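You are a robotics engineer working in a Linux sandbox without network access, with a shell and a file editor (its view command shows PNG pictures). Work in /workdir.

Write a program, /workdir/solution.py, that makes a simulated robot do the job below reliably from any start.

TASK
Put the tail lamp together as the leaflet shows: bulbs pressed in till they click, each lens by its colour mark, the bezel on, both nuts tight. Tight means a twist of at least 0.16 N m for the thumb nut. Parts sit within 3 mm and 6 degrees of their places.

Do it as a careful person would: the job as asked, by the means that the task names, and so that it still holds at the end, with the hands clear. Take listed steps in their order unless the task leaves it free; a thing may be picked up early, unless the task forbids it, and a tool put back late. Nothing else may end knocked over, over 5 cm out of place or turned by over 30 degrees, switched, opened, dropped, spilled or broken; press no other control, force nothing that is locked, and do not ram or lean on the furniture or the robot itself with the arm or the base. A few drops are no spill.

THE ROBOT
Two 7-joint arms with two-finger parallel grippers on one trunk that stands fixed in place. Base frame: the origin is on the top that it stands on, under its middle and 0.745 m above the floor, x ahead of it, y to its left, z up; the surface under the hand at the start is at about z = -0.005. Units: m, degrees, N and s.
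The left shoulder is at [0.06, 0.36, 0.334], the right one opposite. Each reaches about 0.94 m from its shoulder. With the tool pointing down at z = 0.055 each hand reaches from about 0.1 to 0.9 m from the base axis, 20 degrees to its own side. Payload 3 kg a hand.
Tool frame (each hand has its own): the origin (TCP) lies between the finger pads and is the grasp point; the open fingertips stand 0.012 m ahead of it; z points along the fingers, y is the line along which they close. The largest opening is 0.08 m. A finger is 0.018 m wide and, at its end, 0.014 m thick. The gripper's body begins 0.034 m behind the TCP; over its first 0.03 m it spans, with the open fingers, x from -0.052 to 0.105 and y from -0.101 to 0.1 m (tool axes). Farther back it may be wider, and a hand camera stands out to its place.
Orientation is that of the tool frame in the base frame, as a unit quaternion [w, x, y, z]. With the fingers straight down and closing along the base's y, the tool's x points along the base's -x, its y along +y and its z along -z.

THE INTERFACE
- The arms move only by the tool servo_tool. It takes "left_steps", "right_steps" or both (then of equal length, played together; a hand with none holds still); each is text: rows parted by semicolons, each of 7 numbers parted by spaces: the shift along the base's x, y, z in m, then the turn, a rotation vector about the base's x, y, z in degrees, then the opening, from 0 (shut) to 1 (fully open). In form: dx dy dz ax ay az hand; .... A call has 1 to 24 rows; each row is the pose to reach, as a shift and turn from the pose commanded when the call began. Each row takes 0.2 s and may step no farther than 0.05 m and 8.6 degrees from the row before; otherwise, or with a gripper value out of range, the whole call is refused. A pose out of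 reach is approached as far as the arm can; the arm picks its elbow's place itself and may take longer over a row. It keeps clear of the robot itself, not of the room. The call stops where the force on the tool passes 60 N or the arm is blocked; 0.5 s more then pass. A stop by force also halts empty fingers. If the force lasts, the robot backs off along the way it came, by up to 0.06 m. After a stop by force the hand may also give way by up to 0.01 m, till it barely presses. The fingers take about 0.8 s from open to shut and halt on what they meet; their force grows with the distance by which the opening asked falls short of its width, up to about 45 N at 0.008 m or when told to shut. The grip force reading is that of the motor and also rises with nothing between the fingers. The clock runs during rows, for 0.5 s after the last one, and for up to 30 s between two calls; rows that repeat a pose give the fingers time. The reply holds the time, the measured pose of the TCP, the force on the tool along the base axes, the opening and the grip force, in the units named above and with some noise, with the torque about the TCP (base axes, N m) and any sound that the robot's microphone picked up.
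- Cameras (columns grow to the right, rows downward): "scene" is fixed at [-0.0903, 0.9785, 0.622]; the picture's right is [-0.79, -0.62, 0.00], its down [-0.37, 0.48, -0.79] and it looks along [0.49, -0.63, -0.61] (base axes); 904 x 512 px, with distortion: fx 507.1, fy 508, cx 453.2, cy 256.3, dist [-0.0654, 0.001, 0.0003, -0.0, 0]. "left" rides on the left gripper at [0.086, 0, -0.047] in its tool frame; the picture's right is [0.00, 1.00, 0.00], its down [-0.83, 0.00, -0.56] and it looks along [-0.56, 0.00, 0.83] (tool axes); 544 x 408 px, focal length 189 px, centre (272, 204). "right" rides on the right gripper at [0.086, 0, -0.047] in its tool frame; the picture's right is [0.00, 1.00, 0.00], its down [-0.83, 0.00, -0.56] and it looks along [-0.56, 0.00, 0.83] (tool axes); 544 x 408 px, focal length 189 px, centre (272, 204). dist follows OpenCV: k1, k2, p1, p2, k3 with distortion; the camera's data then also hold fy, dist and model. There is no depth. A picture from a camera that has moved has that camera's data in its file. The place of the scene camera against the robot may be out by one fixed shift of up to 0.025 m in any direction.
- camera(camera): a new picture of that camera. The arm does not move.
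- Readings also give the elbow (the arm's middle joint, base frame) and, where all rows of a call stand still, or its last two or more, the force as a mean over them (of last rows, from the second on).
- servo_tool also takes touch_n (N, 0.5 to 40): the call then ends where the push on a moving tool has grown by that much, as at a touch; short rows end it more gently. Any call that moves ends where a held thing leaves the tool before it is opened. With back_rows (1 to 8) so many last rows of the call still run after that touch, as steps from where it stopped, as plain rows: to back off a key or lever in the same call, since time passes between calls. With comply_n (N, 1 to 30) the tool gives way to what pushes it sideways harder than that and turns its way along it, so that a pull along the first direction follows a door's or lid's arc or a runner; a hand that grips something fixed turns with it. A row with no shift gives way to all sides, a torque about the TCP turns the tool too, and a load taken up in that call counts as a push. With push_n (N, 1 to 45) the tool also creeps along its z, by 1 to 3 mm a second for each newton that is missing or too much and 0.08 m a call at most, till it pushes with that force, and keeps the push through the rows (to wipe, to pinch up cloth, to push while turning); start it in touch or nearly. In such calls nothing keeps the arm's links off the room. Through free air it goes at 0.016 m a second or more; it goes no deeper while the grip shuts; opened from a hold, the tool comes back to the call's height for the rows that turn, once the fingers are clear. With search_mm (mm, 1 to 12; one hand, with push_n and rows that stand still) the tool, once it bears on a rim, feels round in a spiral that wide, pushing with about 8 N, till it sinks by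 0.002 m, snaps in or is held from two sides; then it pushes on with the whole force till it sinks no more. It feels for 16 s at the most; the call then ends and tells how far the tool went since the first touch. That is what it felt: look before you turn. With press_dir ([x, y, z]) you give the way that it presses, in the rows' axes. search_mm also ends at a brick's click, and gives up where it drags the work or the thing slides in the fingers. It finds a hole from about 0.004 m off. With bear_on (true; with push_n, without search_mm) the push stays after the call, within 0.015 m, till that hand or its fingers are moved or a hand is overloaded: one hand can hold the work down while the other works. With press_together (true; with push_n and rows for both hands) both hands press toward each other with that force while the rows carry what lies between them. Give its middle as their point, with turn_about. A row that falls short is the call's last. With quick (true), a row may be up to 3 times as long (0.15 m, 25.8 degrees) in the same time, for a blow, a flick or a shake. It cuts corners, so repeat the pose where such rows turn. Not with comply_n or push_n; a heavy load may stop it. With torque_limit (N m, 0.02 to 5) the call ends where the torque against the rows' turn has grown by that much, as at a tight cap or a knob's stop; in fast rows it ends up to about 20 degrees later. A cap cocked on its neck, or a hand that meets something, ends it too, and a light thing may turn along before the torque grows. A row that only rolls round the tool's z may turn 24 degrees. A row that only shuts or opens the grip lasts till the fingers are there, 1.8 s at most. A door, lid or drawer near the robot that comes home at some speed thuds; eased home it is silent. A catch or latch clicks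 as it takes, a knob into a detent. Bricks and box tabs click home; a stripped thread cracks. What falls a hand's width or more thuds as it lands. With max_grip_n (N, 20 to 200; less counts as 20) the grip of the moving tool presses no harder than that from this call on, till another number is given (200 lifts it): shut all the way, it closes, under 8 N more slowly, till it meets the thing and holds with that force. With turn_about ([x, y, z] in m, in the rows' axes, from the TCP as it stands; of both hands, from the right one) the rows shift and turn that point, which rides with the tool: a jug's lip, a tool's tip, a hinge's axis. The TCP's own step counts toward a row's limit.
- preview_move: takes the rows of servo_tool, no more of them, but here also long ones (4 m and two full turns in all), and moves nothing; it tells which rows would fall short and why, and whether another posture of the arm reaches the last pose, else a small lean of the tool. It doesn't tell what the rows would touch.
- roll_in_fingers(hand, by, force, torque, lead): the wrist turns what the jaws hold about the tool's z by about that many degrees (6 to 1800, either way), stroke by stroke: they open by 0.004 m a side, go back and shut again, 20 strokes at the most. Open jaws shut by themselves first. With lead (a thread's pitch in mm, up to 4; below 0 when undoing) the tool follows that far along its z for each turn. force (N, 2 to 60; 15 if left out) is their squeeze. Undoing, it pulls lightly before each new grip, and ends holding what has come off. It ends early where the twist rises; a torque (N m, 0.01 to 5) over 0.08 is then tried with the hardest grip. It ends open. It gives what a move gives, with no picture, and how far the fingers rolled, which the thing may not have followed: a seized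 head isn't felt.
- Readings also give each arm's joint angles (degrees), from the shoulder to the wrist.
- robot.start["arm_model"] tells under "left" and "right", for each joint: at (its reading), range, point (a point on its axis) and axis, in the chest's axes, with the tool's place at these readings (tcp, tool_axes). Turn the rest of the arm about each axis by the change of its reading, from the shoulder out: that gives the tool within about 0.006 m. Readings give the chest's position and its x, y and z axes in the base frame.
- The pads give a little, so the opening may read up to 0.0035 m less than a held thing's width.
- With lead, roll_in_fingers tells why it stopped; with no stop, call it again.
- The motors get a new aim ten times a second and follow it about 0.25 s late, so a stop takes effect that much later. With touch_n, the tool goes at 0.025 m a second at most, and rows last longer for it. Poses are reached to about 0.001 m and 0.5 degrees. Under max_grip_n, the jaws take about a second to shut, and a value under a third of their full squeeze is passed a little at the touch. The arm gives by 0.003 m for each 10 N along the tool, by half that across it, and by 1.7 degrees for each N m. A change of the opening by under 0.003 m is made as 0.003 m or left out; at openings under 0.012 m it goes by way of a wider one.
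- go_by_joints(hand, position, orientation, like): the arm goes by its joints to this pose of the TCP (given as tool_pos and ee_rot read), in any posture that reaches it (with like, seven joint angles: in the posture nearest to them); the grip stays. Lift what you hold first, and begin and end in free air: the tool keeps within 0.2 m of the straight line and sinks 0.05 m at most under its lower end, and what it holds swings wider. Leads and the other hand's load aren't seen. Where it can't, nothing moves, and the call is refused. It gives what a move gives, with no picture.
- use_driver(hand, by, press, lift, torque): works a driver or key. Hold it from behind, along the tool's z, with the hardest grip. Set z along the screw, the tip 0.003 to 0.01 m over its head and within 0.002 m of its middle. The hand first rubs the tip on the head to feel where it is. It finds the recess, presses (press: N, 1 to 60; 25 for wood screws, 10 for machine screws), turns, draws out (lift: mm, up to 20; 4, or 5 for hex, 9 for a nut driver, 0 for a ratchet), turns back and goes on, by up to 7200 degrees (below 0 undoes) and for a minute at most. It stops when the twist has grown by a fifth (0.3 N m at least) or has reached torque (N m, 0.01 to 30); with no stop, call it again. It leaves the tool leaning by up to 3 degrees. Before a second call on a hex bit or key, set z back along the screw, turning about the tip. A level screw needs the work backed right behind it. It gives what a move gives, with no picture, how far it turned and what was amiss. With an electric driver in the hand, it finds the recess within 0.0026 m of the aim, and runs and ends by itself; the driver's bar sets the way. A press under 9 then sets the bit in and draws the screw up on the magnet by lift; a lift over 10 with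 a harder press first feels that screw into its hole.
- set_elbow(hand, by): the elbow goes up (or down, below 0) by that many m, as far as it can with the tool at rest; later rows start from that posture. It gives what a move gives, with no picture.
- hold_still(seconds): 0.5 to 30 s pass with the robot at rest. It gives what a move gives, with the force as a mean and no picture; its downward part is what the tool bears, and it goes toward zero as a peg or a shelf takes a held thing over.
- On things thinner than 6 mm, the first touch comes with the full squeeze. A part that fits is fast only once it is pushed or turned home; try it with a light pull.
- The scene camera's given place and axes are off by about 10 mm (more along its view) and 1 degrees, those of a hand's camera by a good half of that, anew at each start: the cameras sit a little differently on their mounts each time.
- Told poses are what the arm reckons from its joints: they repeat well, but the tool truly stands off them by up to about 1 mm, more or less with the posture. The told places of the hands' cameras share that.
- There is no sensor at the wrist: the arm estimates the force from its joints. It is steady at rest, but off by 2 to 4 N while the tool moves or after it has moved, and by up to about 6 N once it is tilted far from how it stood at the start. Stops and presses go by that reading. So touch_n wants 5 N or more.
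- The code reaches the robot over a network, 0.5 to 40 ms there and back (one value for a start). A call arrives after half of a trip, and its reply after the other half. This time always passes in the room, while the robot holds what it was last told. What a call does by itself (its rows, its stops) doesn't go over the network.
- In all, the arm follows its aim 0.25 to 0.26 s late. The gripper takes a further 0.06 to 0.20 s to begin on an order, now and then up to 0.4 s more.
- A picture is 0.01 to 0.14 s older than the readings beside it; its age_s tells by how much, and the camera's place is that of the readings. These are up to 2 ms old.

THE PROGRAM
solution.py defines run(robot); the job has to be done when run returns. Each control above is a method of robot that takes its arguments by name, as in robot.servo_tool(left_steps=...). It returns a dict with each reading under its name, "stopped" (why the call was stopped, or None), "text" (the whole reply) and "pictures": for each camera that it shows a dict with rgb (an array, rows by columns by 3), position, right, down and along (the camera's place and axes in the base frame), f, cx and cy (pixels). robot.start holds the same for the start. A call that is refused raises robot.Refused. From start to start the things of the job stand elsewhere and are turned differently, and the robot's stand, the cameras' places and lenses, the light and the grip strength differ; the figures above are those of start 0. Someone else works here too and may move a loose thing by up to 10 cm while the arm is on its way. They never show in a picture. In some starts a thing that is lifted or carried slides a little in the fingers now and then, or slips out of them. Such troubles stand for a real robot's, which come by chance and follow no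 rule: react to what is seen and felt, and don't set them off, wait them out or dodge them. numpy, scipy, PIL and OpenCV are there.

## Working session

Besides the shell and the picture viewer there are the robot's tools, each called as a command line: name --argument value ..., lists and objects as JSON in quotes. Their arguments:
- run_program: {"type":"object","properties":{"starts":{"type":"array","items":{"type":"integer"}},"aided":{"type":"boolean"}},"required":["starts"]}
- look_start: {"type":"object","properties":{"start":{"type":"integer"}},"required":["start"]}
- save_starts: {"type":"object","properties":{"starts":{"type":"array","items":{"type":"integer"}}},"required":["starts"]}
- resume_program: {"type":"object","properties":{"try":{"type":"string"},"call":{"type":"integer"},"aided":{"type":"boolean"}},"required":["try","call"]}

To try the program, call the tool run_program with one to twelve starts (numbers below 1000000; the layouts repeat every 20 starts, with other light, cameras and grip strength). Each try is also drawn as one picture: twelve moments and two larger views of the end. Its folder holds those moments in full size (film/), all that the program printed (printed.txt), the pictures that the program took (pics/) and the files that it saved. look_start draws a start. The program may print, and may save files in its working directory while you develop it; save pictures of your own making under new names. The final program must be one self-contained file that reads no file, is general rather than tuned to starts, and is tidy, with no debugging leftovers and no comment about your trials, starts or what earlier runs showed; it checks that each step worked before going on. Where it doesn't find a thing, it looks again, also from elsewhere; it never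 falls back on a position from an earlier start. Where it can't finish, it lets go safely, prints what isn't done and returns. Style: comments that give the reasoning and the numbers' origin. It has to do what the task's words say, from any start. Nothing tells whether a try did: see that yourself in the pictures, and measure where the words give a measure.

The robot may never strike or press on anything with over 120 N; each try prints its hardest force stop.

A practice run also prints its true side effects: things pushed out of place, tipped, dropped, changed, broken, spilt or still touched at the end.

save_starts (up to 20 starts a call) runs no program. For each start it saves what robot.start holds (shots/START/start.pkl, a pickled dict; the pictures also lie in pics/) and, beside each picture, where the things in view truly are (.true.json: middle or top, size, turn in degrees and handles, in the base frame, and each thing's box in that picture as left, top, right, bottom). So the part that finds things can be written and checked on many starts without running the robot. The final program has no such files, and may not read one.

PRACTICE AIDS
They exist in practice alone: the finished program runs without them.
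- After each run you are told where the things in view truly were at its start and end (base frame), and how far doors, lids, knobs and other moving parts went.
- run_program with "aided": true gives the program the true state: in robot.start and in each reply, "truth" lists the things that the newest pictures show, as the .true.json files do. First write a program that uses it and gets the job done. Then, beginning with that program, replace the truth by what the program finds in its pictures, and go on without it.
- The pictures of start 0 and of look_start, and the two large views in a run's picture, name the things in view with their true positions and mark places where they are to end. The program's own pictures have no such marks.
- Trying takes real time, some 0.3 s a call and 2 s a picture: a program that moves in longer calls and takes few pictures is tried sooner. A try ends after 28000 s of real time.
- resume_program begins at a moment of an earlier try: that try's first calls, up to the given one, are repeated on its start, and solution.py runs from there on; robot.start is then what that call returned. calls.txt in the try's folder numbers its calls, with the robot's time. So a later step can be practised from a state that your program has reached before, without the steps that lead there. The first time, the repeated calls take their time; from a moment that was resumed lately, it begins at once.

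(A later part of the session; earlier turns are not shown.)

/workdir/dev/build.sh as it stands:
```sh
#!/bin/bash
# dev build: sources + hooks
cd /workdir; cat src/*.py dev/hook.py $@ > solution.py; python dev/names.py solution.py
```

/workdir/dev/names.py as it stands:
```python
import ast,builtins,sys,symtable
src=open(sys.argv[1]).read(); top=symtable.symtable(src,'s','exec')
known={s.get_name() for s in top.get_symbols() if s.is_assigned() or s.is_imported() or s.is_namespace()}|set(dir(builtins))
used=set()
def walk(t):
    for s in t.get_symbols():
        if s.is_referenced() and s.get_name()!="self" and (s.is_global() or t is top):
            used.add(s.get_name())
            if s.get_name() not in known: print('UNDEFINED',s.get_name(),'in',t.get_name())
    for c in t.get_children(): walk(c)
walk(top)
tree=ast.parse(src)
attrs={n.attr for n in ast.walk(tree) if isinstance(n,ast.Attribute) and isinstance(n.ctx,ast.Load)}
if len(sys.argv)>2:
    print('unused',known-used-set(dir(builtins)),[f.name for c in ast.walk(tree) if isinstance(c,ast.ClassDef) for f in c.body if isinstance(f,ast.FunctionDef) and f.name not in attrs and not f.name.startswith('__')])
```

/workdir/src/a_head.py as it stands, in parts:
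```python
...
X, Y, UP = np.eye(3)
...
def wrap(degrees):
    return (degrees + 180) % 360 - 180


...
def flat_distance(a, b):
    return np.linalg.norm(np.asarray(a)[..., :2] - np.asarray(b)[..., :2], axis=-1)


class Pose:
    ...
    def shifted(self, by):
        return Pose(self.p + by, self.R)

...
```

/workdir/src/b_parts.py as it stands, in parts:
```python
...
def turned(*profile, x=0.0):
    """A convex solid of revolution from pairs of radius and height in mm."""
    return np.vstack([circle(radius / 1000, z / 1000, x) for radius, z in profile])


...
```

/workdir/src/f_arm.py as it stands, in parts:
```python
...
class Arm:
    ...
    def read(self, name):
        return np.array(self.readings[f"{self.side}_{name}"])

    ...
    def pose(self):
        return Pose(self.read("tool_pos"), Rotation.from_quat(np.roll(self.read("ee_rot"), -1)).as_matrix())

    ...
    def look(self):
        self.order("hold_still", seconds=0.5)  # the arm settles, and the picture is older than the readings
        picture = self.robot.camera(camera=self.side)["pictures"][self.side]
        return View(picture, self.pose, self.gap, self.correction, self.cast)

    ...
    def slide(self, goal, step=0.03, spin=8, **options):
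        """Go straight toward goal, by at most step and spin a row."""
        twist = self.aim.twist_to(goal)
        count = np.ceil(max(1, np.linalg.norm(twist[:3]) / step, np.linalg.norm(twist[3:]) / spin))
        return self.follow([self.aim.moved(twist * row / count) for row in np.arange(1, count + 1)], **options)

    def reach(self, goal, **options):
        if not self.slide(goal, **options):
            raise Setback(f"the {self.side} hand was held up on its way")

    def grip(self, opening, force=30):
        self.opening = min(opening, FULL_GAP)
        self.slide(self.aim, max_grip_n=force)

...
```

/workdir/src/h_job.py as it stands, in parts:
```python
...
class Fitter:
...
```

```bash
cd /workdir && paste <(grep RES runs/059*/log.txt | cut -c5-60) <(grep RES runs/060*/log.txt | cut -c5-60)
```

```text
(-34.0, 0.0) 42.4	(-33.0, 0.0) 31.5
-11.9 0.1 22.6 (-12.0, 0.0) -0.16 0.0232 	-12.1 -0.03 16.7 (-11.0, 0.0) -0.02 0.0231 
-9.8 0.09 14.9 (-10.0, 0.0) -0.13 0.0232 	-9.9 -0.02 16.6 (-9.0, 0.0) -0.06 0.0231 
-7.7 0.08 25.9 (-8.0, 0.0) 0.13 0.0232 	-8.2 -0.03 15.7 (-7.0, 0.0) -0.07 0.0231 
-5.7 -0.15 24.6 (-6.0, 0.0) 0.27 0.0232 	-6.1 0.02 16.0 (-5.0, 0.0) -0.06 0.0231 
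-3.8 -0.01 28.2 (-5.0, 0.0) 0.15 0.0232 	-4.0 0.03 17.2 (-3.0, 0.0) -0.04 0.0231 
-1.8 0.08 27.1 (-3.0, 0.0) 0.31 0.0232 	-2.1 -0.03 16.0 (-1.0, 0.0) -0.12 0.0231 
-0.1 0.44 28.8 (-2.0, 0.0) -0.24 0.0232 	-0.3 -0.01 16.9 (1.0, 0.0) -0.05 0.0231 
2.0 0.14 21.1 (0.0, 0.0) 0.06 0.0232 	1.8 0.05 15.6 (3.0, 0.0) -0.06 0.0231 
3.8 0.21 23.6 (2.0, 0.0) -0.12 0.0232 	3.4 0.09 14.6 (5.0, 0.0) 0.04 0.0231 
6.0 -0.29 20.9 (4.0, 0.0) -0.26 0.0232 	5.7 0.14 15.8 (7.0, 0.0) 0.08 0.0231 
8.1 -0.23 27.3 (5.0, 0.0) 0.22 0.0232 	7.7 0.12 14.9 (9.0, 0.0) 0.05 0.0231 
9.8 -0.16 23.0 (7.0, 0.0) -0.13 0.0232 	9.5 0.12 17.2 (11.0, 0.0) 0.06 0.0231 
11.3 0.49 16.6 (8.0, 0.0) 0.46 0.0232 	11.6 0.22 13.6 (14.0, 0.0) 0.11 0.0231 
13.6 0.06 17.9 (9.0, 0.0) 0.37 0.0232 	13.4 0.2 16.9 (15.0, 0.0) 0.13 0.0231 
15.8 0.31 19.9 (10.0, 0.0) 0.39 0.0228 	15.6 0.22 15.8 (18.0, 0.0) 0.17 0.0229 
17.9 0.38 19.3 (11.0, 0.0) 0.24 0.0228 	17.5 0.27 15.5 (20.0, 0.0) 0.14 0.0229 
19.9 0.06 21.7 (13.0, 0.0) 0.21 0.0228 	19.5 0.32 18.9 (22.0, 0.0) 0.18 0.0229 
21.8 0.07 20.8 (15.0, 0.0) -0.08 0.0228 	21.5 0.37 15.7 (24.0, 0.0) 0.22 0.0229 
24.0 -0.3 10.5 (17.0, 0.0) 0.37 0.0228 	23.6 0.37 15.7 (26.0, 0.0) 0.24 0.0229 
26.1 0.51 30.9 (19.0, 0.0) 0.43 0.0228 	25.6 0.29 17.7 (28.0, 0.0) 0.17 0.0229 
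27.6 -0.08 0.7 (21.0, 0.0) 0.34 0.0228 	27.4 0.31 18.5 (30.0, 0.0) 0.22 0.0229 
27.9 -0.02 -8.8 (21.0, 0.0) -0.31 0.0228 	28.4 0.83 18.8 (30.0, 0.0) 0.47 0.0231 
29.4 0.53 0.8 (22.0, 0.0) 0.07 0.0228 	30.9 0.62 20.8 (31.0, 0.0) 0.35 0.0231 
31.1 0.22 0.5 (23.0, 0.0) 0.28 0.0228 	33.2 0.45 16.9 (32.0, 0.0) 0.42 0.0231 
33.1 0.38 -5.3 (25.0, 0.0) 0.0 0.0232 	35.5 0.45 15.9 (33.0, 0.0) 0.15 0.0233 
35.0 0.33 -8.1 (26.0, 0.0) 0.36 0.0232 	36.6 0.69 17.5 (33.0, 0.0) 0.48 0.0233 
open -0.13 -0.2 (26.0, 0.0)	open -0.05 -0.6 (33.0, 0.0)
```

```bash
cd /workdir && for s in 300 301 302 305 306 307 308 309; do grep -A1 -E "stops o (2[5-9]|3[0-9]|4[0-4])$" runs/056_start$s/log.txt | grep -v "^--" | awk -v s=$s '/stops/{c=$3} /^#/{print s,c,$1}' | tr '\n' ';'; done; cat > dev/t4.py <<'E'

def _run(robot):
    f=Fitter(robot); a=f.left; mid=a.aim.turned(10); a.opening=.0306
    def yaw():
        a.look(); t=min((t for t in TRUTH['now'] if 'nut' in t['name']),key=lambda t:flat_distance(t['centre'],a.pose.p)); b=[t for t in TRUTH['now'] if 'body' in t['name']][0]
        return t['yaw'],b['yaw']
    T=lambda:round(a.read('torque')[2]*100)
    a.slide(a.aim.shifted(.004*UP)); a.aim=a.pose; mid=a.aim.turned(10)
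    y0=yaw(); rel=lambda y:(round(wrap(y0[0]-y0[1]-y[0]+y[1])),round(y0[1]-y[1]))
    a.reach(mid.turned(42)); b=a.pose; out=[]
    for k in range(13):
        a.grip(0,GRIP); t0=T(); F=a.read('finger_force')
        a.slide(a.aim.turned(-6),spin=2); t1=T(); fz=a.read('wrist_force')[2]
        a.grip(.028); t2=T(); r=rel(yaw())
        print(f'RES {6*k+6:3}{r[0]:3}/{r[1]} {t0:3}{t1:4}{t2:4} ={t1-t2:3} {fz:3.0f}',a.sounds)
    print('RES grip',F)
GRIP=45
E
dev/build.sh dev/t4.py
```

```text
300 27 #760;300 30 #938;301 40 #770;301 26 #972;302 36 #713;302 43 #891;305 31 #513;305 25 #689;306 33 #582;306 33 #751;307 25 #667;307 34 #831;308 43 #655;308 31 #837;309 35 #652;309 33 #981;
```

resume_program --try "056_start303" --call 646 --aided true

```text
start 303: the program ran to its end; ended at 1078 s after 69 calls; force stops 0; side effects: none; picture: runs/061_start303/film.png
truly, at the start (base frame, m): lamp body middle [0.35, 0.276, 0.017], turned -81.0 degrees; orange lens middle [0.34, 0.477, 0.026], turned -83.0 degrees; red lens middle [0.319, 0.646, 0.026], turned -83.0 degrees; white lens middle [0.34, 0.563, 0.026], turned -83.0 degrees; chrome bezel middle [0.437, -0.078, 0.013], turned 4.0 degrees; pearl bulb middle [0.168, 0.634, 0.014], turned -37.0 degrees; pearl bulb middle [0.177, 0.571, 0.014], turned -118.0 degrees; pearl bulb middle [0.215, 0.495, 0.014], turned 132.0 degrees; thumb nut middle [0.267, 0.453, 0.011], turned -163.0 degrees; thumb nut middle [0.422, -0.154, 0.011], turned -86.0 degrees; tail lamp leaflet middle [0.582, 0.24, 0.131], turned -83.0 degrees; black parts tray middle [0.439, -0.108, 0.005], turned -86.0 degrees; black parts tray middle [0.29, 0.556, 0.005], turned -83.0 degrees
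truly, at the end (base frame, m): lamp body middle [0.35, 0.277, 0.017], turned -82.0 degrees; orange lens middle [0.342, 0.333, 0.038], turned -125.0 degrees; red lens middle [0.35, 0.277, 0.038], turned -5.0 degrees; white lens middle [0.358, 0.222, 0.038], turned -155.0 degrees; chrome bezel middle [0.35, 0.277, 0.021], turned -82.0 degrees; thumb nut middle [0.267, 0.453, 0.011], turned -163.0 degrees; thumb nut middle [0.334, 0.384, 0.034], turned 80.0 degrees; black parts tray middle [0.29, 0.556, 0.005], turned -83.0 degrees; tail lamp leaflet middle [0.582, 0.24, 0.131], turned -83.0 degrees; red t-shirt middle [0.373, -0.354, 0.027], its own corners (two of the hem, then the upper outer ends) [[0.396, -0.362, 0.004], [0.366, -0.351, 0.055], [0.274, -0.365, 0.003], [0.468, -0.339, 0.003]], the middle of its top edge [0.272, -0.28, 0.006], 23% lying open; shallow basket middle [0.373, -0.34, 0.023], turned 7.0 degrees
calls 69 shots 14 cpu 0
```

resume_program --try "056_start304" --call 537 --aided true

```text
start 304: the program ran to its end; ended at 900 s after 69 calls; force stops 0; side effects: none; picture: runs/062_start304/film.png
truly, at the start (base frame, m): lamp body middle [0.323, 0.175, 0.012], turned 51.0 degrees; orange lens middle [0.385, 0.409, 0.02], turned -88.0 degrees; red lens middle [0.38, 0.579, 0.02], turned -88.0 degrees; white lens middle [0.392, 0.494, 0.02], turned -88.0 degrees; chrome bezel middle [0.336, -0.155, 0.008], turned 1.0 degrees; pearl bulb middle [0.264, 0.57, 0.008], turned 87.0 degrees; pearl bulb middle [0.3, 0.54, 0.008], turned 146.0 degrees; pearl bulb middle [0.231, 0.51, 0.008], turned 134.0 degrees; thumb nut middle [0.245, 0.389, 0.006], turned 25.0 degrees; tail lamp leaflet middle [0.603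, 0.068, 0.125], turned -90.0 degrees; black parts tray middle [0.342, 0.493, 0.0], turned -88.0 degrees; black parts tray middle [0.336, -0.185, 0.0], turned -89.0 degrees
truly, at the end (base frame, m): lamp body middle [0.322, 0.175, 0.012], turned 51.0 degrees; orange lens middle [0.287, 0.132, 0.032], turned -178.0 degrees; red lens middle [0.322, 0.175, 0.032], turned -178.0 degrees; chrome bezel middle [0.322, 0.175, 0.016], turned 51.0 degrees; thumb nut middle [0.245, 0.389, 0.006], turned 25.0 degrees; thumb nut middle [0.254, 0.091, 0.029], turned -128.0 degrees; black parts tray middle [0.336, -0.185, 0.0], turned -89.0 degrees; tail lamp leaflet middle [0.603, 0.068, 0.125], turned -90.0 degrees; red t-shirt middle [0.338, -0.421, 0.022], its own corners (two of the hem, then the upper outer ends) [[0.36, -0.431, -0.002], [0.331, -0.418, 0.049], [0.238, -0.423, -0.002], [0.434, -0.415, -0.002]], the middle of its top edge [0.244, -0.338, 0.0], 23% lying open; shallow basket middle [0.339, -0.408, 0.018], turned 2.0 degrees; black parts tray middle [0.342, 0.493, 0.0], turned -88.0 degrees
calls 69 shots 14 cpu 0
```

resume_program --try "056_start309" --call 652 --aided true

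```text
start 309: the program ran to its end; ended at 1066 s after 69 calls; force stops 0; side effects: none; picture: runs/063_start309/film.png
truly, at the start (base frame, m): lamp body middle [0.312, 0.223, 0.015], turned 44.0 degrees; orange lens middle [0.314, 0.548, 0.024], turned -82.0 degrees; red lens middle [0.291, 0.716, 0.024], turned -82.0 degrees; white lens middle [0.312, 0.633, 0.024], turned -82.0 degrees; chrome bezel middle [0.323, -0.033, 0.011], turned 11.0 degrees; pearl bulb middle [0.207, 0.688, 0.012], turned 7.0 degrees; pearl bulb middle [0.204, 0.649, 0.021], turned -82.0 degrees; pearl bulb middle [0.245, 0.599, 0.012], turned 115.0 degrees; thumb nut middle [0.243, 0.457, 0.005], turned -6.0 degrees; thumb nut middle [0.318, -0.11, 0.009], turned -79.0 degrees; tail lamp leaflet middle [0.577, 0.242, 0.129], turned -80.0 degrees; black parts tray middle [0.263, 0.626, 0.003], turned -82.0 degrees; black parts tray middle [0.329, -0.062, 0.003], turned -79.0 degrees
truly, at the end (base frame, m): lamp body middle [0.324, 0.199, 0.015], turned 32.0 degrees; orange lens middle [0.277, 0.169, 0.036], turned 166.0 degrees; red lens middle [0.324, 0.199, 0.036], turned -101.0 degrees; white lens middle [0.371, 0.229, 0.036], turned -51.0 degrees; chrome bezel middle [0.324, 0.199, 0.019], turned -148.0 degrees; thumb nut middle [0.243, 0.457, 0.005], turned -6.0 degrees; thumb nut middle [0.233, 0.142, 0.032], turned 61.0 degrees; black parts tray middle [0.329, -0.062, 0.003], turned -79.0 degrees; tail lamp leaflet middle [0.577, 0.242, 0.129], turned -80.0 degrees; red t-shirt middle [0.366, -0.297, 0.025], its own corners (two of the hem, then the upper outer ends) [[0.388, -0.305, 0.002], [0.358, -0.295, 0.053], [0.266, -0.309, 0.001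], [0.46, -0.282, 0.001]], the middle of its top edge [0.263, -0.224, 0.004], 23% lying open; shallow basket middle [0.365, -0.284, 0.021], turned 7.0 degrees
calls 69 shots 14 cpu 0
```

```bash
cd /workdir && cat > dev/cols.sh <<'E'
#!/bin/bash
i=0; fs=""; for r in "$@"; do for d in /workdir/runs/$r*; do (basename $d; grep RES $d/log.txt | cut -c5-40) | awk '{printf "%-34s\n",$0}' > /tmp/col$i; fs="$fs /tmp/col$i"; i=$((i+1)); done; done; paste -d'|' $fs
E
chmod +x dev/cols.sh; dev/cols.sh 061 062 063
```

```text
061_start303                      |062_start304                      |063_start309                      
  6  7/0  -3  -3   4 = -7   2     |  6  6/0 -11  -3   0 = -3   2     |  6  4/0   1   6   4 =  2  -1     
 12 13/0   4  -7  -8 =  1  -0     | 12 11/0  -5  -4  -6 =  2  -0     | 12 10/0   3  12  14 = -2  -1     
 18 19/0  -6  -7  -3 = -4  -0     | 18 17/0  -6  -3  -2 = -1  -1     | 18 15/0  16  18  23 = -5   5     
 24 25/0 -19  -1  -3 =  2  -1     | 24 23/0  -3  -9 -15 =  6   1     | 24 21/0  24  23  20 =  3  -1     
 30 31/0   4  -2 -11 =  9  -2     | 30 29/0 -18   7  -1 =  8   1     | 30 27/0  22  14  21 = -7   3     
 36 36/0  -4  12   0 = 12   8     | 36 35/0   0   3  -6 =  9   1     | 36 33/0  24  24  16 =  8  -0     
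 42 41/0   4   7  -3 = 10  -1     | 42 40/0  -7  25   2 = 23   2     | 42 38/0  21  28  21 =  7  -3     
 48 46/0  17   9   3 =  6  19     | 48 45/0   8  30   0 = 30   0     | 48 44/0  24  30  13 = 17   1     
 54 51/0  -6  31   2 = 29  -3     | 54 50/0  -5  36   0 = 36   1     | 54 49/0  25  24   9 = 15  -1     
 60 54/1  10  39   2 = 37   5     | 60 53/0  -6  48  -5 = 53   1     | 60 52/1   8  32   8 = 24  -1     
 66 56/0  24  19  -2 = 21  -1     | 66 54/0   8  43   3 = 40   2     | 66 53/6   3  26   4 = 22  -0     
 72 58/1 -17  38  -1 = 39  -2     | 72 54/0   7  17  -6 = 23   3     | 72 53/11   4  17  -2 = 19   3    
 78 62/1  -2  58  -7 = 65   5     | 78 54/0   1  17  -4 = 21   1     | 78 53/17   1  11  -4 = 15   2    
grip 41.8                         |grip 31.9                         |grip 38.1                         
```

```bash
cd /workdir && cat src/h_job.py
```

```text
# ---------------------------------------------------------------- the job

# Where the left hand looks from: azimuth and radius round its column, yaw and pitch.
STATIONS = [(60, 0.38, 0, 25), (25, 0.38, 0, 25), (-10, 0.35, 0, 30), (-45, 0.38, 0, 25),
            (-58, 0.53, 0, 25), (-66, 0.66, 0, 20), (-50, 0.35, 80, 0)]
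# For each part: the height of its origin when it is mounted, how far above that it is clear of the lamp,
# and how far above it may stand once it has found its seat, before it is pressed or screwed home.
SEATS = {BULB: (0.044, 0.02, 0.005), **dict.fromkeys(LENSES, (0.04, 0.047, 0.004)),
         BEZEL: (0.023, 0.05, 0.005), NUT: (0.036, 0.018, 0.008)}
THREAD_PITCH = 0.001  # M6
THREAD = 0.006        # a nut's way from where it catches down to the bezel
TIGHT = 0.25          # the task's 0.16 N m and the noise of the arm's estimate
STROKE = 48           # half a stroke on a nut; any wider, the fingers would sweep the lens
OVER_RIM = 0.0065     # a grasp on a small part has to be this much higher to clear a tray's rim
LEAN, TIP = 13, 55    # how far a hand near the table can pitch, with its camera going down and going up
TRIES = 8             # for each part


def seat_of(kind, x=0.0):
    return Thing(kind, Pose([x, 0, SEATS[kind][0]]))


@dataclass
class Grasp:
    pose: Pose
    width: float
    cost: float = 0.0        # how much worse than the ideal it is, as a loss of clearance
    makeshift: bool = False  # good only for moving the thing into the open
    leeway: float = 0.002    # how much higher it still holds, should the fingertips land on something
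    opening: float = 0.0
    merit: float = 0.0


def grasps_for(thing):
    """The ways to take a thing from above."""
    kind, top = thing.kind, thing.pose.p + thing.kind.hold * UP
    lengthwise = heading(thing.pose.R[:, 0])
    if kind is BODY:
        return [Grasp(pointing_down(top, lengthwise + way), kind.width) for way in (0, 180)]
    if kind is BEZEL:  # its middle ring has 16 flats; held on the corners between them, it would swivel
        return [Grasp(pointing_down(top + up * UP, lengthwise + way + skew), kind.width, up + abs(skew) / 8000,
                      leeway=0.008 - up)
                for way in (0, 180) for skew in np.arange(-3, 4, 2) * 180 / 16 for up in (0, 0.003, 0.007)]
    if thing.is_upright:
        return [Grasp(pointing_down(top + up * UP, yaw), kind.width, up)
                for yaw in range(0, 360, 10) for up in ((0, OVER_RIM) if kind is NUT else (0,))]
    waist = thing.pose(kind.waist * UP)
    top = np.r_[waist[:2], max(waist[2], thing.points[:, 2].min() + 0.012) + 0.004]
    lean = 0 if kind is BULB else -LEAN
    if thing.tilt > 150:
        return [Grasp(pointing_down(top + up * UP, yaw, lean), kind.width, up) for yaw in range(0, 360, 10) for up in (0, 0.004)]
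    # A lying part can be stood up only where its foot points away from the camera. Between a ring
    # and the rim any grasp has to do: with the fingertips above those, or from end to end.
    foot = heading(-thing.pose.axis)
    along, ends = turn(UP, foot) @ X, np.percentile(np.vstack(kind.pieces)[:, 2], (0, 100))
    return ([Grasp(pointing_down(top - back * along, foot + skew, lean), kind.width, abs(skew) / 8000 + back / 3)
             for skew in range(-20, 21, 5) for back in (0, 0.002, 0.004)]
            + [Grasp(pointing_down(top + up * UP, foot + way + skew), kind.width, 0.005 + abs(skew) / 4e4 + up / 6, True)
               for way in (0, 180) for skew in range(-40, 41, 10) for up in (0, OVER_RIM)]
            + [Grasp(pointing_down(top - ends.mean() * along, foot + way), np.ptp(ends), 0.005, True) for way in (-90, 90)])


def clear_of_column(grasp):
    """Right beside the column an upright wrist would meet it, so there the hand leans outward."""
    if flat_distance(grasp.pose.p, COLUMN) > 0.175:
        return grasp
    return replace(grasp, pose=grasp.pose * Pose(R=turn(Y, -LEAN)), makeshift=True)


class Fitter:
    def __init__(self, robot):
        readings = dict(robot.start)
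        self.left, self.right = Arm(robot, "left", readings), Arm(robot, "right", readings)
        self.bench = None
        self.held = None    # the part in the left hand; its pose counts from the tool
        self.source = None  # the tool's pose where that was picked up
        self.thread_left = THREAD

    # ---- looking round

    def tour(self, offset):
        """Views of the whole table; the offset moves the stations on by so many degrees."""
        arm = self.left
        arm.refold(0)
        views = []
        for azimuth, radius, yaw, pitch in STATIONS:
            arm.swing(pointing_down(arm.column + turn(UP, azimuth + offset) @ [radius, 0, 0.24], azimuth + yaw, pitch))
            views.append(arm.look())
        return views

    def survey(self, offset):
        """Look the table over. The first time, the same views calibrate the camera."""
        self.right.park()
        views = self.tour(offset)
        if not self.bench:
            cast = colour_cast(views)
            for view in views:
                view.rgb /= cast
            correction, table = calibrate(views)
            for view in views:
                view.correct(correction)
            self.left.cast, self.left.correction, self.bench = cast, correction, Bench(table)
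        self.bench.update(views)

    # ---- picking up and putting down

    def misses_leaflet(self, goal):
        """Whether the hand keeps 2 cm from the leaflet on its way out from the gate; all else it passes over."""
        arm, sheet = self.left, self.bench.leaflet.points
        gate = arm.gate(*arm.bearings(goal)[1:], arm.fold_for(goal))
        way = np.linspace(0, gate.twist_to(arm.hover(goal)), 8)
        return all(clearance(gate.moved(twist), FULL_GAP, sheet) > 0.02 for twist in way)

    def plan_grasp(self, thing):
        """The grasp that leaves the hand most room, up to the 5 mm that cover the errors of sight and arm."""
        arm, obstacles = self.left, self.bench.obstacles(but=thing)
        is_tall = obstacles[:, 2] > thing.pose.p[2] + 0.025  # only then can the palm meet it
        obstacles = obstacles[np.argsort(flat_distance(obstacles, thing.pose.p) - 0.07 * is_tall)[:3000]]
        options = []
        for grasp, spare in itertools.product(map(clear_of_column, grasps_for(thing)), (0.016, 0.007)):
            if arm.can_reach(grasp.pose) and self.misses_leaflet(grasp.pose):
                room = min(clearance(grasp.pose, grasp.width + spare, obstacles), 0.005)
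                merit = room + 5 * min(room - 0.001, 0) + spare / 10 - grasp.cost - arm.strain(grasp.pose) / 2e5
                options += [replace(grasp, opening=grasp.width + spare, merit=merit)] * bool(room > -0.003)
        if not options:
            raise Setback(f"the {thing.kind.name} is out of reach")
        return max(options, key=lambda option: option.merit)

    def take_hold(self, thing):
        """Close the left hand on a thing, looking twice on the way down: someone may move it."""
        arm, name = self.left, thing.kind.name
        grasp = self.plan_grasp(thing)
        arm.grip(grasp.opening)
        arm.travel(grasp.pose)
        view = arm.look()
        if thing.has_toppled:
            self.bench.reconsider(thing, view)
        self.bench.follow(thing, view)
        grasp = self.plan_grasp(thing)
        print('  grasp', round(grasp.merit * 1e3, 1), round(grasp.cost * 1e3, 1), grasp.makeshift, np.round(arm.bearings(grasp.pose), 3))  # dbg
        arm.travel(grasp.pose)
        arm.grip(grasp.opening)
        if arm.lower(thing.top + 0.02):
            raise Setback(f"something is in the way to the {name}")
        before = thing.pose.p
        self.bench.follow(thing, arm.look())
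        truth(thing)  # dbg
        goal = grasp.pose.shifted(thing.pose.p - before)
        arm.reach(goal.at_height(arm.aim.p[2]))
        if arm.lower(goal.p[2]) and arm.pose.p[2] > goal.p[2] + grasp.leeway:
            raise Setback(f"the fingers met something beside the {name}")
        arm.grip(0)
        if abs(arm.gap - grasp.width) > 0.004:
            arm.grip(grasp.opening)
            raise Setback(f"the fingers missed the {name}")
        return grasp

    def handiest(self, kind):
        things = [thing for thing in self.bench.loose if thing.kind is kind]
        if not things:
            raise Setback(f"no {kind.name} is to be seen")
        return max(things, key=lambda thing: self.plan_grasp(thing).merit)

    def fetch(self, thing):
        """Get a part into the left hand."""
        arm, grasp = self.left, self.take_hold(thing)
        self.bench.loose = [other for other in self.bench.loose if other is not thing]
        self.held, self.source = thing.carried_by(arm.pose.inverse()), arm.aim
        self.held.pose.p[1] = 0  # the jaws centre it
        self.thread_left = THREAD
        arm.rise()
        self.feel_grip()
        if grasp.makeshift:
            # Lay it so that the wrist is as far from its limits now as at the proper grasp.
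            spot = Pose(self.bench.open_spots(COLUMN)[0], grasp.pose.R)
            skew = wrap(heading(thing.pose.axis) - heading(spot.R[:, 0]))
            self.put_down(spot.turned(-45 - skew / 2 - arm.bearings(spot)[2]))
            raise Setback(f"the {thing.kind.name} had to be moved into the open")
        if thing.has_toppled:
            self.tip_up()
            raise Setback(f"the {thing.kind.name} had toppled")

    def tip_up(self):
        """Set a toppled lens or nut down, tipped so far toward upright that it falls onto its next face."""
        arm, obstacles = self.left, self.bench.obstacles()
        # The wrist bends that far only with the fingers pointing away from the column.
        poses = [pointing_down(spot + 0.025 * UP, heading(spot - COLUMN) + yaw, TIP)
                 for spot in self.bench.open_spots(COLUMN)[::3] for yaw in (-100, -130, -160)]
        goal = max(poses, key=lambda pose: min(clearance(pose, FULL_GAP, obstacles), 0.02,
                                               *flat_distance(pose(WRIST), [COLUMN, POST]) - [FOLD_RADIUS, 0.22]))
        print('  tip', clearance(goal, FULL_GAP, obstacles), np.round(arm.bearings(goal), 3))  # dbg
        level = goal * Pose(R=turn(Y, -TIP))
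        arm.travel(level)
        arm.slide(arm.hover(goal), spin=5)
        arm.lower(self.bench.table)
        arm.let_go()
        self.held = None
        arm.slide(arm.hover(level), spin=5)

    def put_down(self, pose):
        self.left.set_down(pose.at_height(self.bench.table))
        self.held = None

    def feel_grip(self):
        if self.left.gap < self.held.kind.width / 2:
            name, self.held = self.held.kind.name, None
            raise Setback(f"the {name} has slipped out of the fingers")

    def see_grip(self):
        """See how the part sits in the fingers, since it may slide; return the view with the part masked."""
        view, kind = self.left.look(), self.held.kind
        self.feel_grip()
        slack = play(0.001, 0.002, 6 if kind is BULB else 0.5, 1)
        pose, support = fit(kind, view.tool * self.held.pose, [view], slack)
        # If it isn't where it was, try in turn each way that it can move between the pads.
        for way in np.diag(play(0.003, 0.003, 4, 4))[[2, 0, 4, 5] * 2]:
            if support < 0.55:
                starts = [view.tool * (view.tool.inverse() * pose).moved(step * way) for step in range(-3, 4)]
                pose, support = max((fit(kind, start, [view], slack) for start in starts), key=lambda found: found[1])
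        self.held.pose = view.tool.inverse() * pose
        print('  held', round(support, 2), (self.held.pose.p * 1e3).round(1), np.degrees(self.held.pose.axis[:2]).round(1))  # dbg
        truth(Thing(kind, pose))  # dbg
        if support < CREDIBLE:
            raise Setback(f"the {kind.name} has shifted in the fingers")
        return view.without([self.held.carried_by(view.tool)])

    def stand_up(self):
        """The right hand holds a lying bulb's base like a vice, while the left swings round the ball to its top."""
        left, right = self.left, self.right
        # Midway between the arms, and high enough for an upright palm. A lying bulb's base dips by 12 degrees.
        ball, down = np.array([0.36, 0.05, 0.24]), turn(X, 12) @ -Y
        left.refold(0)
        left.swing(pointing_down(ball, -90))
        # The jaws may or may not have squared a bulb that they took askew.
        skew = -(left.aim * self.held.pose).axis[0] / 2
        vice = Pose(ball + 0.027 * down + 0.022 * skew * X, np.c_[-X, np.cross(down, X), -down])
        right.grip(0.032)
        right.swing(vice.shifted(0.06 * down), posture=[26, 21, -5, 153, 113, 101, -84])
        try:
            self.see_grip()
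            left.reach(left.aim.shifted(ball - left.aim(self.held.pose.p)))
            right.reach(vice, step=0.005, touch_n=8)
            right.take_over(left, BULB_BASE)
            self.held = None
            left.reach(pointing_down(ball - BULB.hold * down, -90, -78) * Pose(R=turn(X, -np.degrees(skew))))
            left.take_over(right, BULB.width)
            self.held = Thing(BULB, Pose(BULB.hold * UP, turn(Y, 180)))
        finally:
            right.slide(vice.shifted(0.06 * down), step=0.01)
        right.park()
        left.swing(left.gate(-45, -45, 0).at_height(0.18))

    def make_room(self):
        """Lift the bare body to a better place, if it lies too near the column or the leaflet to work on."""
        arm, bench = self.left, self.bench
        goal = bench.roomy_place()
        if np.allclose(bench.body.twist_to(goal), 0):
            return
        print('  move body', bench.body.twist_to(goal))  # dbg
        body = Thing(BODY, bench.body)
        self.take_hold(body)
        try:
            arm.reach(arm.aim.shifted(0.01 * UP), step=0.004)
            arm.reach(goal * body.pose.inverse() * arm.aim, step=0.008, spin=4)
        finally:
            arm.lower(bench.table + BODY.hold - 0.005, force=10)  # till the table bears most of its weight
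            arm.let_go()
        bench.body = goal
        bench.follow_body(arm.look())

    # ---- mounting

    def tool_over(self, seat):
        """The tool's pose that has the held part, or else its own middle, on the seat.

        The jaws close across the body, where they miss the neighbours; of the two ways the easier
        is taken, and in a near tie the present one.
        """
        place = self.bench.body * seat.pose
        lengthwise = heading(place.R[:, 0])
        tool = min((pointing_down(place.p, lengthwise + yaw) for yaw in (0, 180)),
                   key=lambda pose: self.left.strain(pose) - 3 * pose.R[:, 0] @ self.left.aim.R[:, 0])
        if not self.held:
            return tool.shifted(seat.kind.hold * UP)
        part = tool * self.held.pose
        skew = 0 if seat.kind.is_round else wrap(2 * (lengthwise - heading(part.R[:, 0]))) / 2
        tool = tool.moved(np.r_[0, 0, 0, np.degrees(np.cross(part.axis, UP)) + skew * UP])
        return tool.shifted(place.p - tool(self.held.pose.p))

    def line_up(self, seat):
        """Bring the part over its seat. Both are in the same picture, so the camera's errors mostly cancel."""
        arm = self.left
        arm.travel(self.tool_over(seat))
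        for widely in (True, False):  # from low down, few edges tell the body's place along its length
            self.bench.follow_body(self.see_grip(), widely)
            truth(Thing(BODY, self.bench.body))  # dbg
            goal = self.tool_over(seat)
            if self.held.tilt < 165:  # leaning more, the palm would meet the neighbours
                raise Setback(f"the {seat.kind.name} sat askew in the fingers")
            arm.reach(goal.shifted(SEATS[seat.kind][1] * UP), step=0.01)
        return goal

    def slip_over(self, goal):
        """Work the bezel past the lenses' shoulders and the studs' tips; tell whether it stayed level.

        It meets them 31 and 18 mm above its seat and clears them by only 0.5 mm. Caught at one
        end, it tips in the fingers with no force to be felt, and would jam if it were pressed on.
        """
        arm = self.left
        arm.wiggle_past(goal.p[2] + 0.031)
        self.see_grip()  # any deeper, the lenses hide it
        print('  short', 0, round((arm.pose.p[2] - goal.p[2]) * 1e3, 1), 'off', (goal.local(arm.pose.p)[:2] * 1e3).round(1))  # dbg
        if self.held.carried_by(arm.pose).tilt > 1.7 or arm.pose.p[2] > goal.p[2] + 0.029:
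            return False
        arm.wiggle_past(goal.p[2] + 0.018)
        return True

    def feel_for_seat(self, seat, goal):
        """Lower the held part; if it stops high, press a little, then feel round. Tell whether it went in."""
        arm = self.left
        for force in (6, 12, None, 12):
            if force:
                arm.lower(goal.p[2] - 0.004, force)
            else:
                arm.follow([arm.aim] * 8, push_n=10, search_mm=5)
            print('  short', force or 'search', round((arm.pose.p[2] - goal.p[2]) * 1e3, 1), 'off', (goal.local(arm.pose.p)[:2] * 1e3).round(1))  # dbg
            self.feel_grip()
            if arm.pose.p[2] < goal.p[2] + SEATS[seat.kind][2]:
                return True
        return False

    def insert(self, seat):
        self.left.sounds = ""
        for _ in range(3):
            goal = self.line_up(seat)
            if (seat.kind is not BEZEL or self.slip_over(goal)) and self.feel_for_seat(seat, goal):
                return
        raise Setback(f"the {seat.kind.name} did not find its seat")

    def press_home(self, seat):
        """Press on the bulb's top with the shut fingers, which can't cant it as a grip can, till it clicks."""
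        arm = self.left
        arm.travel(self.tool_over(seat))
        arm.grip(0)
        if not arm.lower(seat.carried_by(self.bench.body).top + 0.005):
            raise Setback("there is no bulb in the socket")
        upright = arm.pose.p
        for _ in range(9):
            if "snap" in arm.sounds or "click" in arm.sounds:
                print('  click at', arm.read("wrist_force")[2])  # dbg
                arm.rise()
                arm.grip(FULL_GAP / 2)
                return
            # The arm gives 0.3 mm a newton, so a step adds 7 N; a push fit takes 42 N at the most.
            # It also gives sideways, which is made up for: a leaning bulb snaps upright with a hard jolt.
            if arm.read("wrist_force")[2] < 49:
                arm.slide(arm.aim.shifted(np.r_[1.3 * (upright - arm.pose.p)[:2], -0.002]), step=0.001)
        raise Setback("the bulb did not click")

    def stroke_nut(self, middle, gently):
        """Make one stroke, from a fresh grip; tell whether the twist rose to the limit."""
        arm, half = self.left, 10 if gently else STROKE
        arm.reach(middle.turned(half).shifted(max(self.thread_left, 0) * UP))
        arm.grip(0, FIRMEST if gently else 25)
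        if arm.gap < NUT.width / 2:
            raise Setback("there is no nut on the stud")
        if gently:  # this bears down with 12 N, which helps the lamp's weight to keep it from turning along
            arm.slide(arm.aim.shifted(-0.004 * UP), step=0.002)
        return self.twist_nut(arm.aim.turned(-2 * half).shifted(-THREAD_PITCH * half / 180 * UP), 2.5 if gently else 8)

    def twist_nut(self, goal, spin):
        arm, before = self.left, self.left.pose
        arm.slide(goal, spin=spin, torque_limit=TIGHT)
        resisted = "torque" in (arm.readings["stopped"] or "")
        self.thread_left += THREAD_PITCH * before.twist_to(arm.pose)[5] / 360
        print('  stops', 'oX'[resisted] if spin < 8 else '.1'[resisted], round(self.thread_left * 360e3))  # dbg
        arm.grip(NUT.width + 0.008)
        return resisted

    def screw_down(self, seat):
        """Run the nut down in long strokes, and make the last half turn in short, slow ones until it is tight.

        The torque reading wanders, now and then by as much as the limit, so it takes four stops in a row.
        """
        arm = self.left
        if self.held:  # the thread has to catch before the fingers let go
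            place, self.held = arm.pose(self.held.pose.p), None
            self.twist_nut(Pose(place, turn(UP, -STROKE)) * arm.aim.shifted(-place), spin=8)
        else:
            arm.grip(NUT.width + 0.008)
            arm.travel(self.tool_over(seat))
            self.bench.follow_body(arm.look())
            arm.travel(self.tool_over(seat))
            arm.lower(self.tool_over(seat).p[2] + THREAD)
            place = arm.pose.p
        lowest, stops = self.tool_over(seat), 0
        middle, end = Pose(place, lowest.R).at_height(lowest.p[2]), min(self.thread_left, 0) - THREAD_PITCH / 2
        while stops < 4:
            if self.thread_left < end:
                raise Setback("the nut did not come tight")
            stops = stops + 1 if self.stroke_nut(middle, gently=stops or self.thread_left < THREAD_PITCH / 2) else 0

    def mount(self, seat, afresh):
        """Fit one part. After a setback it may be on its seat already, or caught on that seat's rim."""
        arm, bench = self.left, self.bench
        print('==', seat.kind.name)  # dbg
        part = None if afresh else bench.near_seat(seat, bench.views)
        if not bench.sits_on(part, seat, SEATS[seat.kind][2]):
            if not bench.mounted and not part:
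                self.make_room()
            self.fetch(part or self.handiest(seat.kind))
            if seat.kind is BULB and self.held.tilt < 135:
                self.stand_up()
            self.insert(seat)
        if seat.kind is NUT:
            self.screw_down(seat)
        if self.held:
            arm.let_go()
            self.held = None
        if seat.kind is BULB:
            self.press_home(seat)
        self.inspect(seat)
        bench.mounted.append(seat)

    def inspect(self, seat):
        """See that a part sits on its seat; from all round, if one view leaves a doubt, as a highlight can."""
        bench = self.bench
        self.left.travel(self.tool_over(seat))
        view = self.left.look()
        with contextlib.suppress(Setback):
            bench.follow_body(view)
            if bench.sits_on(bench.near_seat(seat, [view]), seat):
                return
        self.survey(offset=0)
        if not bench.sits_on(bench.near_seat(seat, bench.views), seat):
            raise Setback(f"the {seat.kind.name} is not seen on its seat")

    # ---- the whole

    def free_hands(self):
        """Set down what the hands are left with."""
        left, right = self.left, self.right
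        left.order("hold_still", seconds=1)  # fingers that have lost their load take that long to shut
        if right.is_holding:
            left.park()
            spot = self.bench.open_spots(right.column)[0]
            right.set_down(pointing_down(spot, heading(spot - right.column)))
        if left.is_holding:
            self.put_down(self.source)
        self.held = None

    def to_do(self):
        """The empty seats, in the leaflet's order."""
        seats = ([seat_of(BULB, x) for x in SOCKETS] + [seat_of(*lens) for lens in zip(self.bench.lens_order, SOCKETS)]
                 + [seat_of(BEZEL)] + [seat_of(NUT, x) for x in STUDS])
        return seats[len(self.bench.mounted):]

    def work(self):
        """Fit part after part. Any setback leads to a fresh look at everything, from other places in turn."""
        for arm in (self.right, self.left):
            arm.slide(arm.aim.at_height(max(arm.aim.p[2], 0.32)))  # over the leaflet's top
        setbacks = 0
        while setbacks < TRIES:
            try:
                self.free_hands()
                self.survey(offset=(0, 4, -4)[setbacks % 3])
                for seat in self.to_do():
                    self.mount(seat, afresh=not setbacks)
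                    setbacks = 0
                return
            except Setback as why:
                print(f"Setback: {why}.")
                setbacks += 1

    def finish(self):
        """Let go, get the hands clear and tell what is left undone."""
        for step in (self.free_hands, self.right.park, self.left.park):
            try:
                step()
            except Setback as why:
                print(f"Setback: {why}.")
        done = [seat.kind for seat in self.bench.mounted] if self.bench else []
        undone = [f"{count - done.count(kind)} {kind.name}" for kind, count in PARTS.items() if done.count(kind) < count]
        print(f"Not fitted: {', '.join(undone)}." if undone else "The tail lamp is assembled.")


def run(robot):
    fitter = Fitter(robot)
    try:
        fitter.work()
    finally:
        fitter.finish()
```

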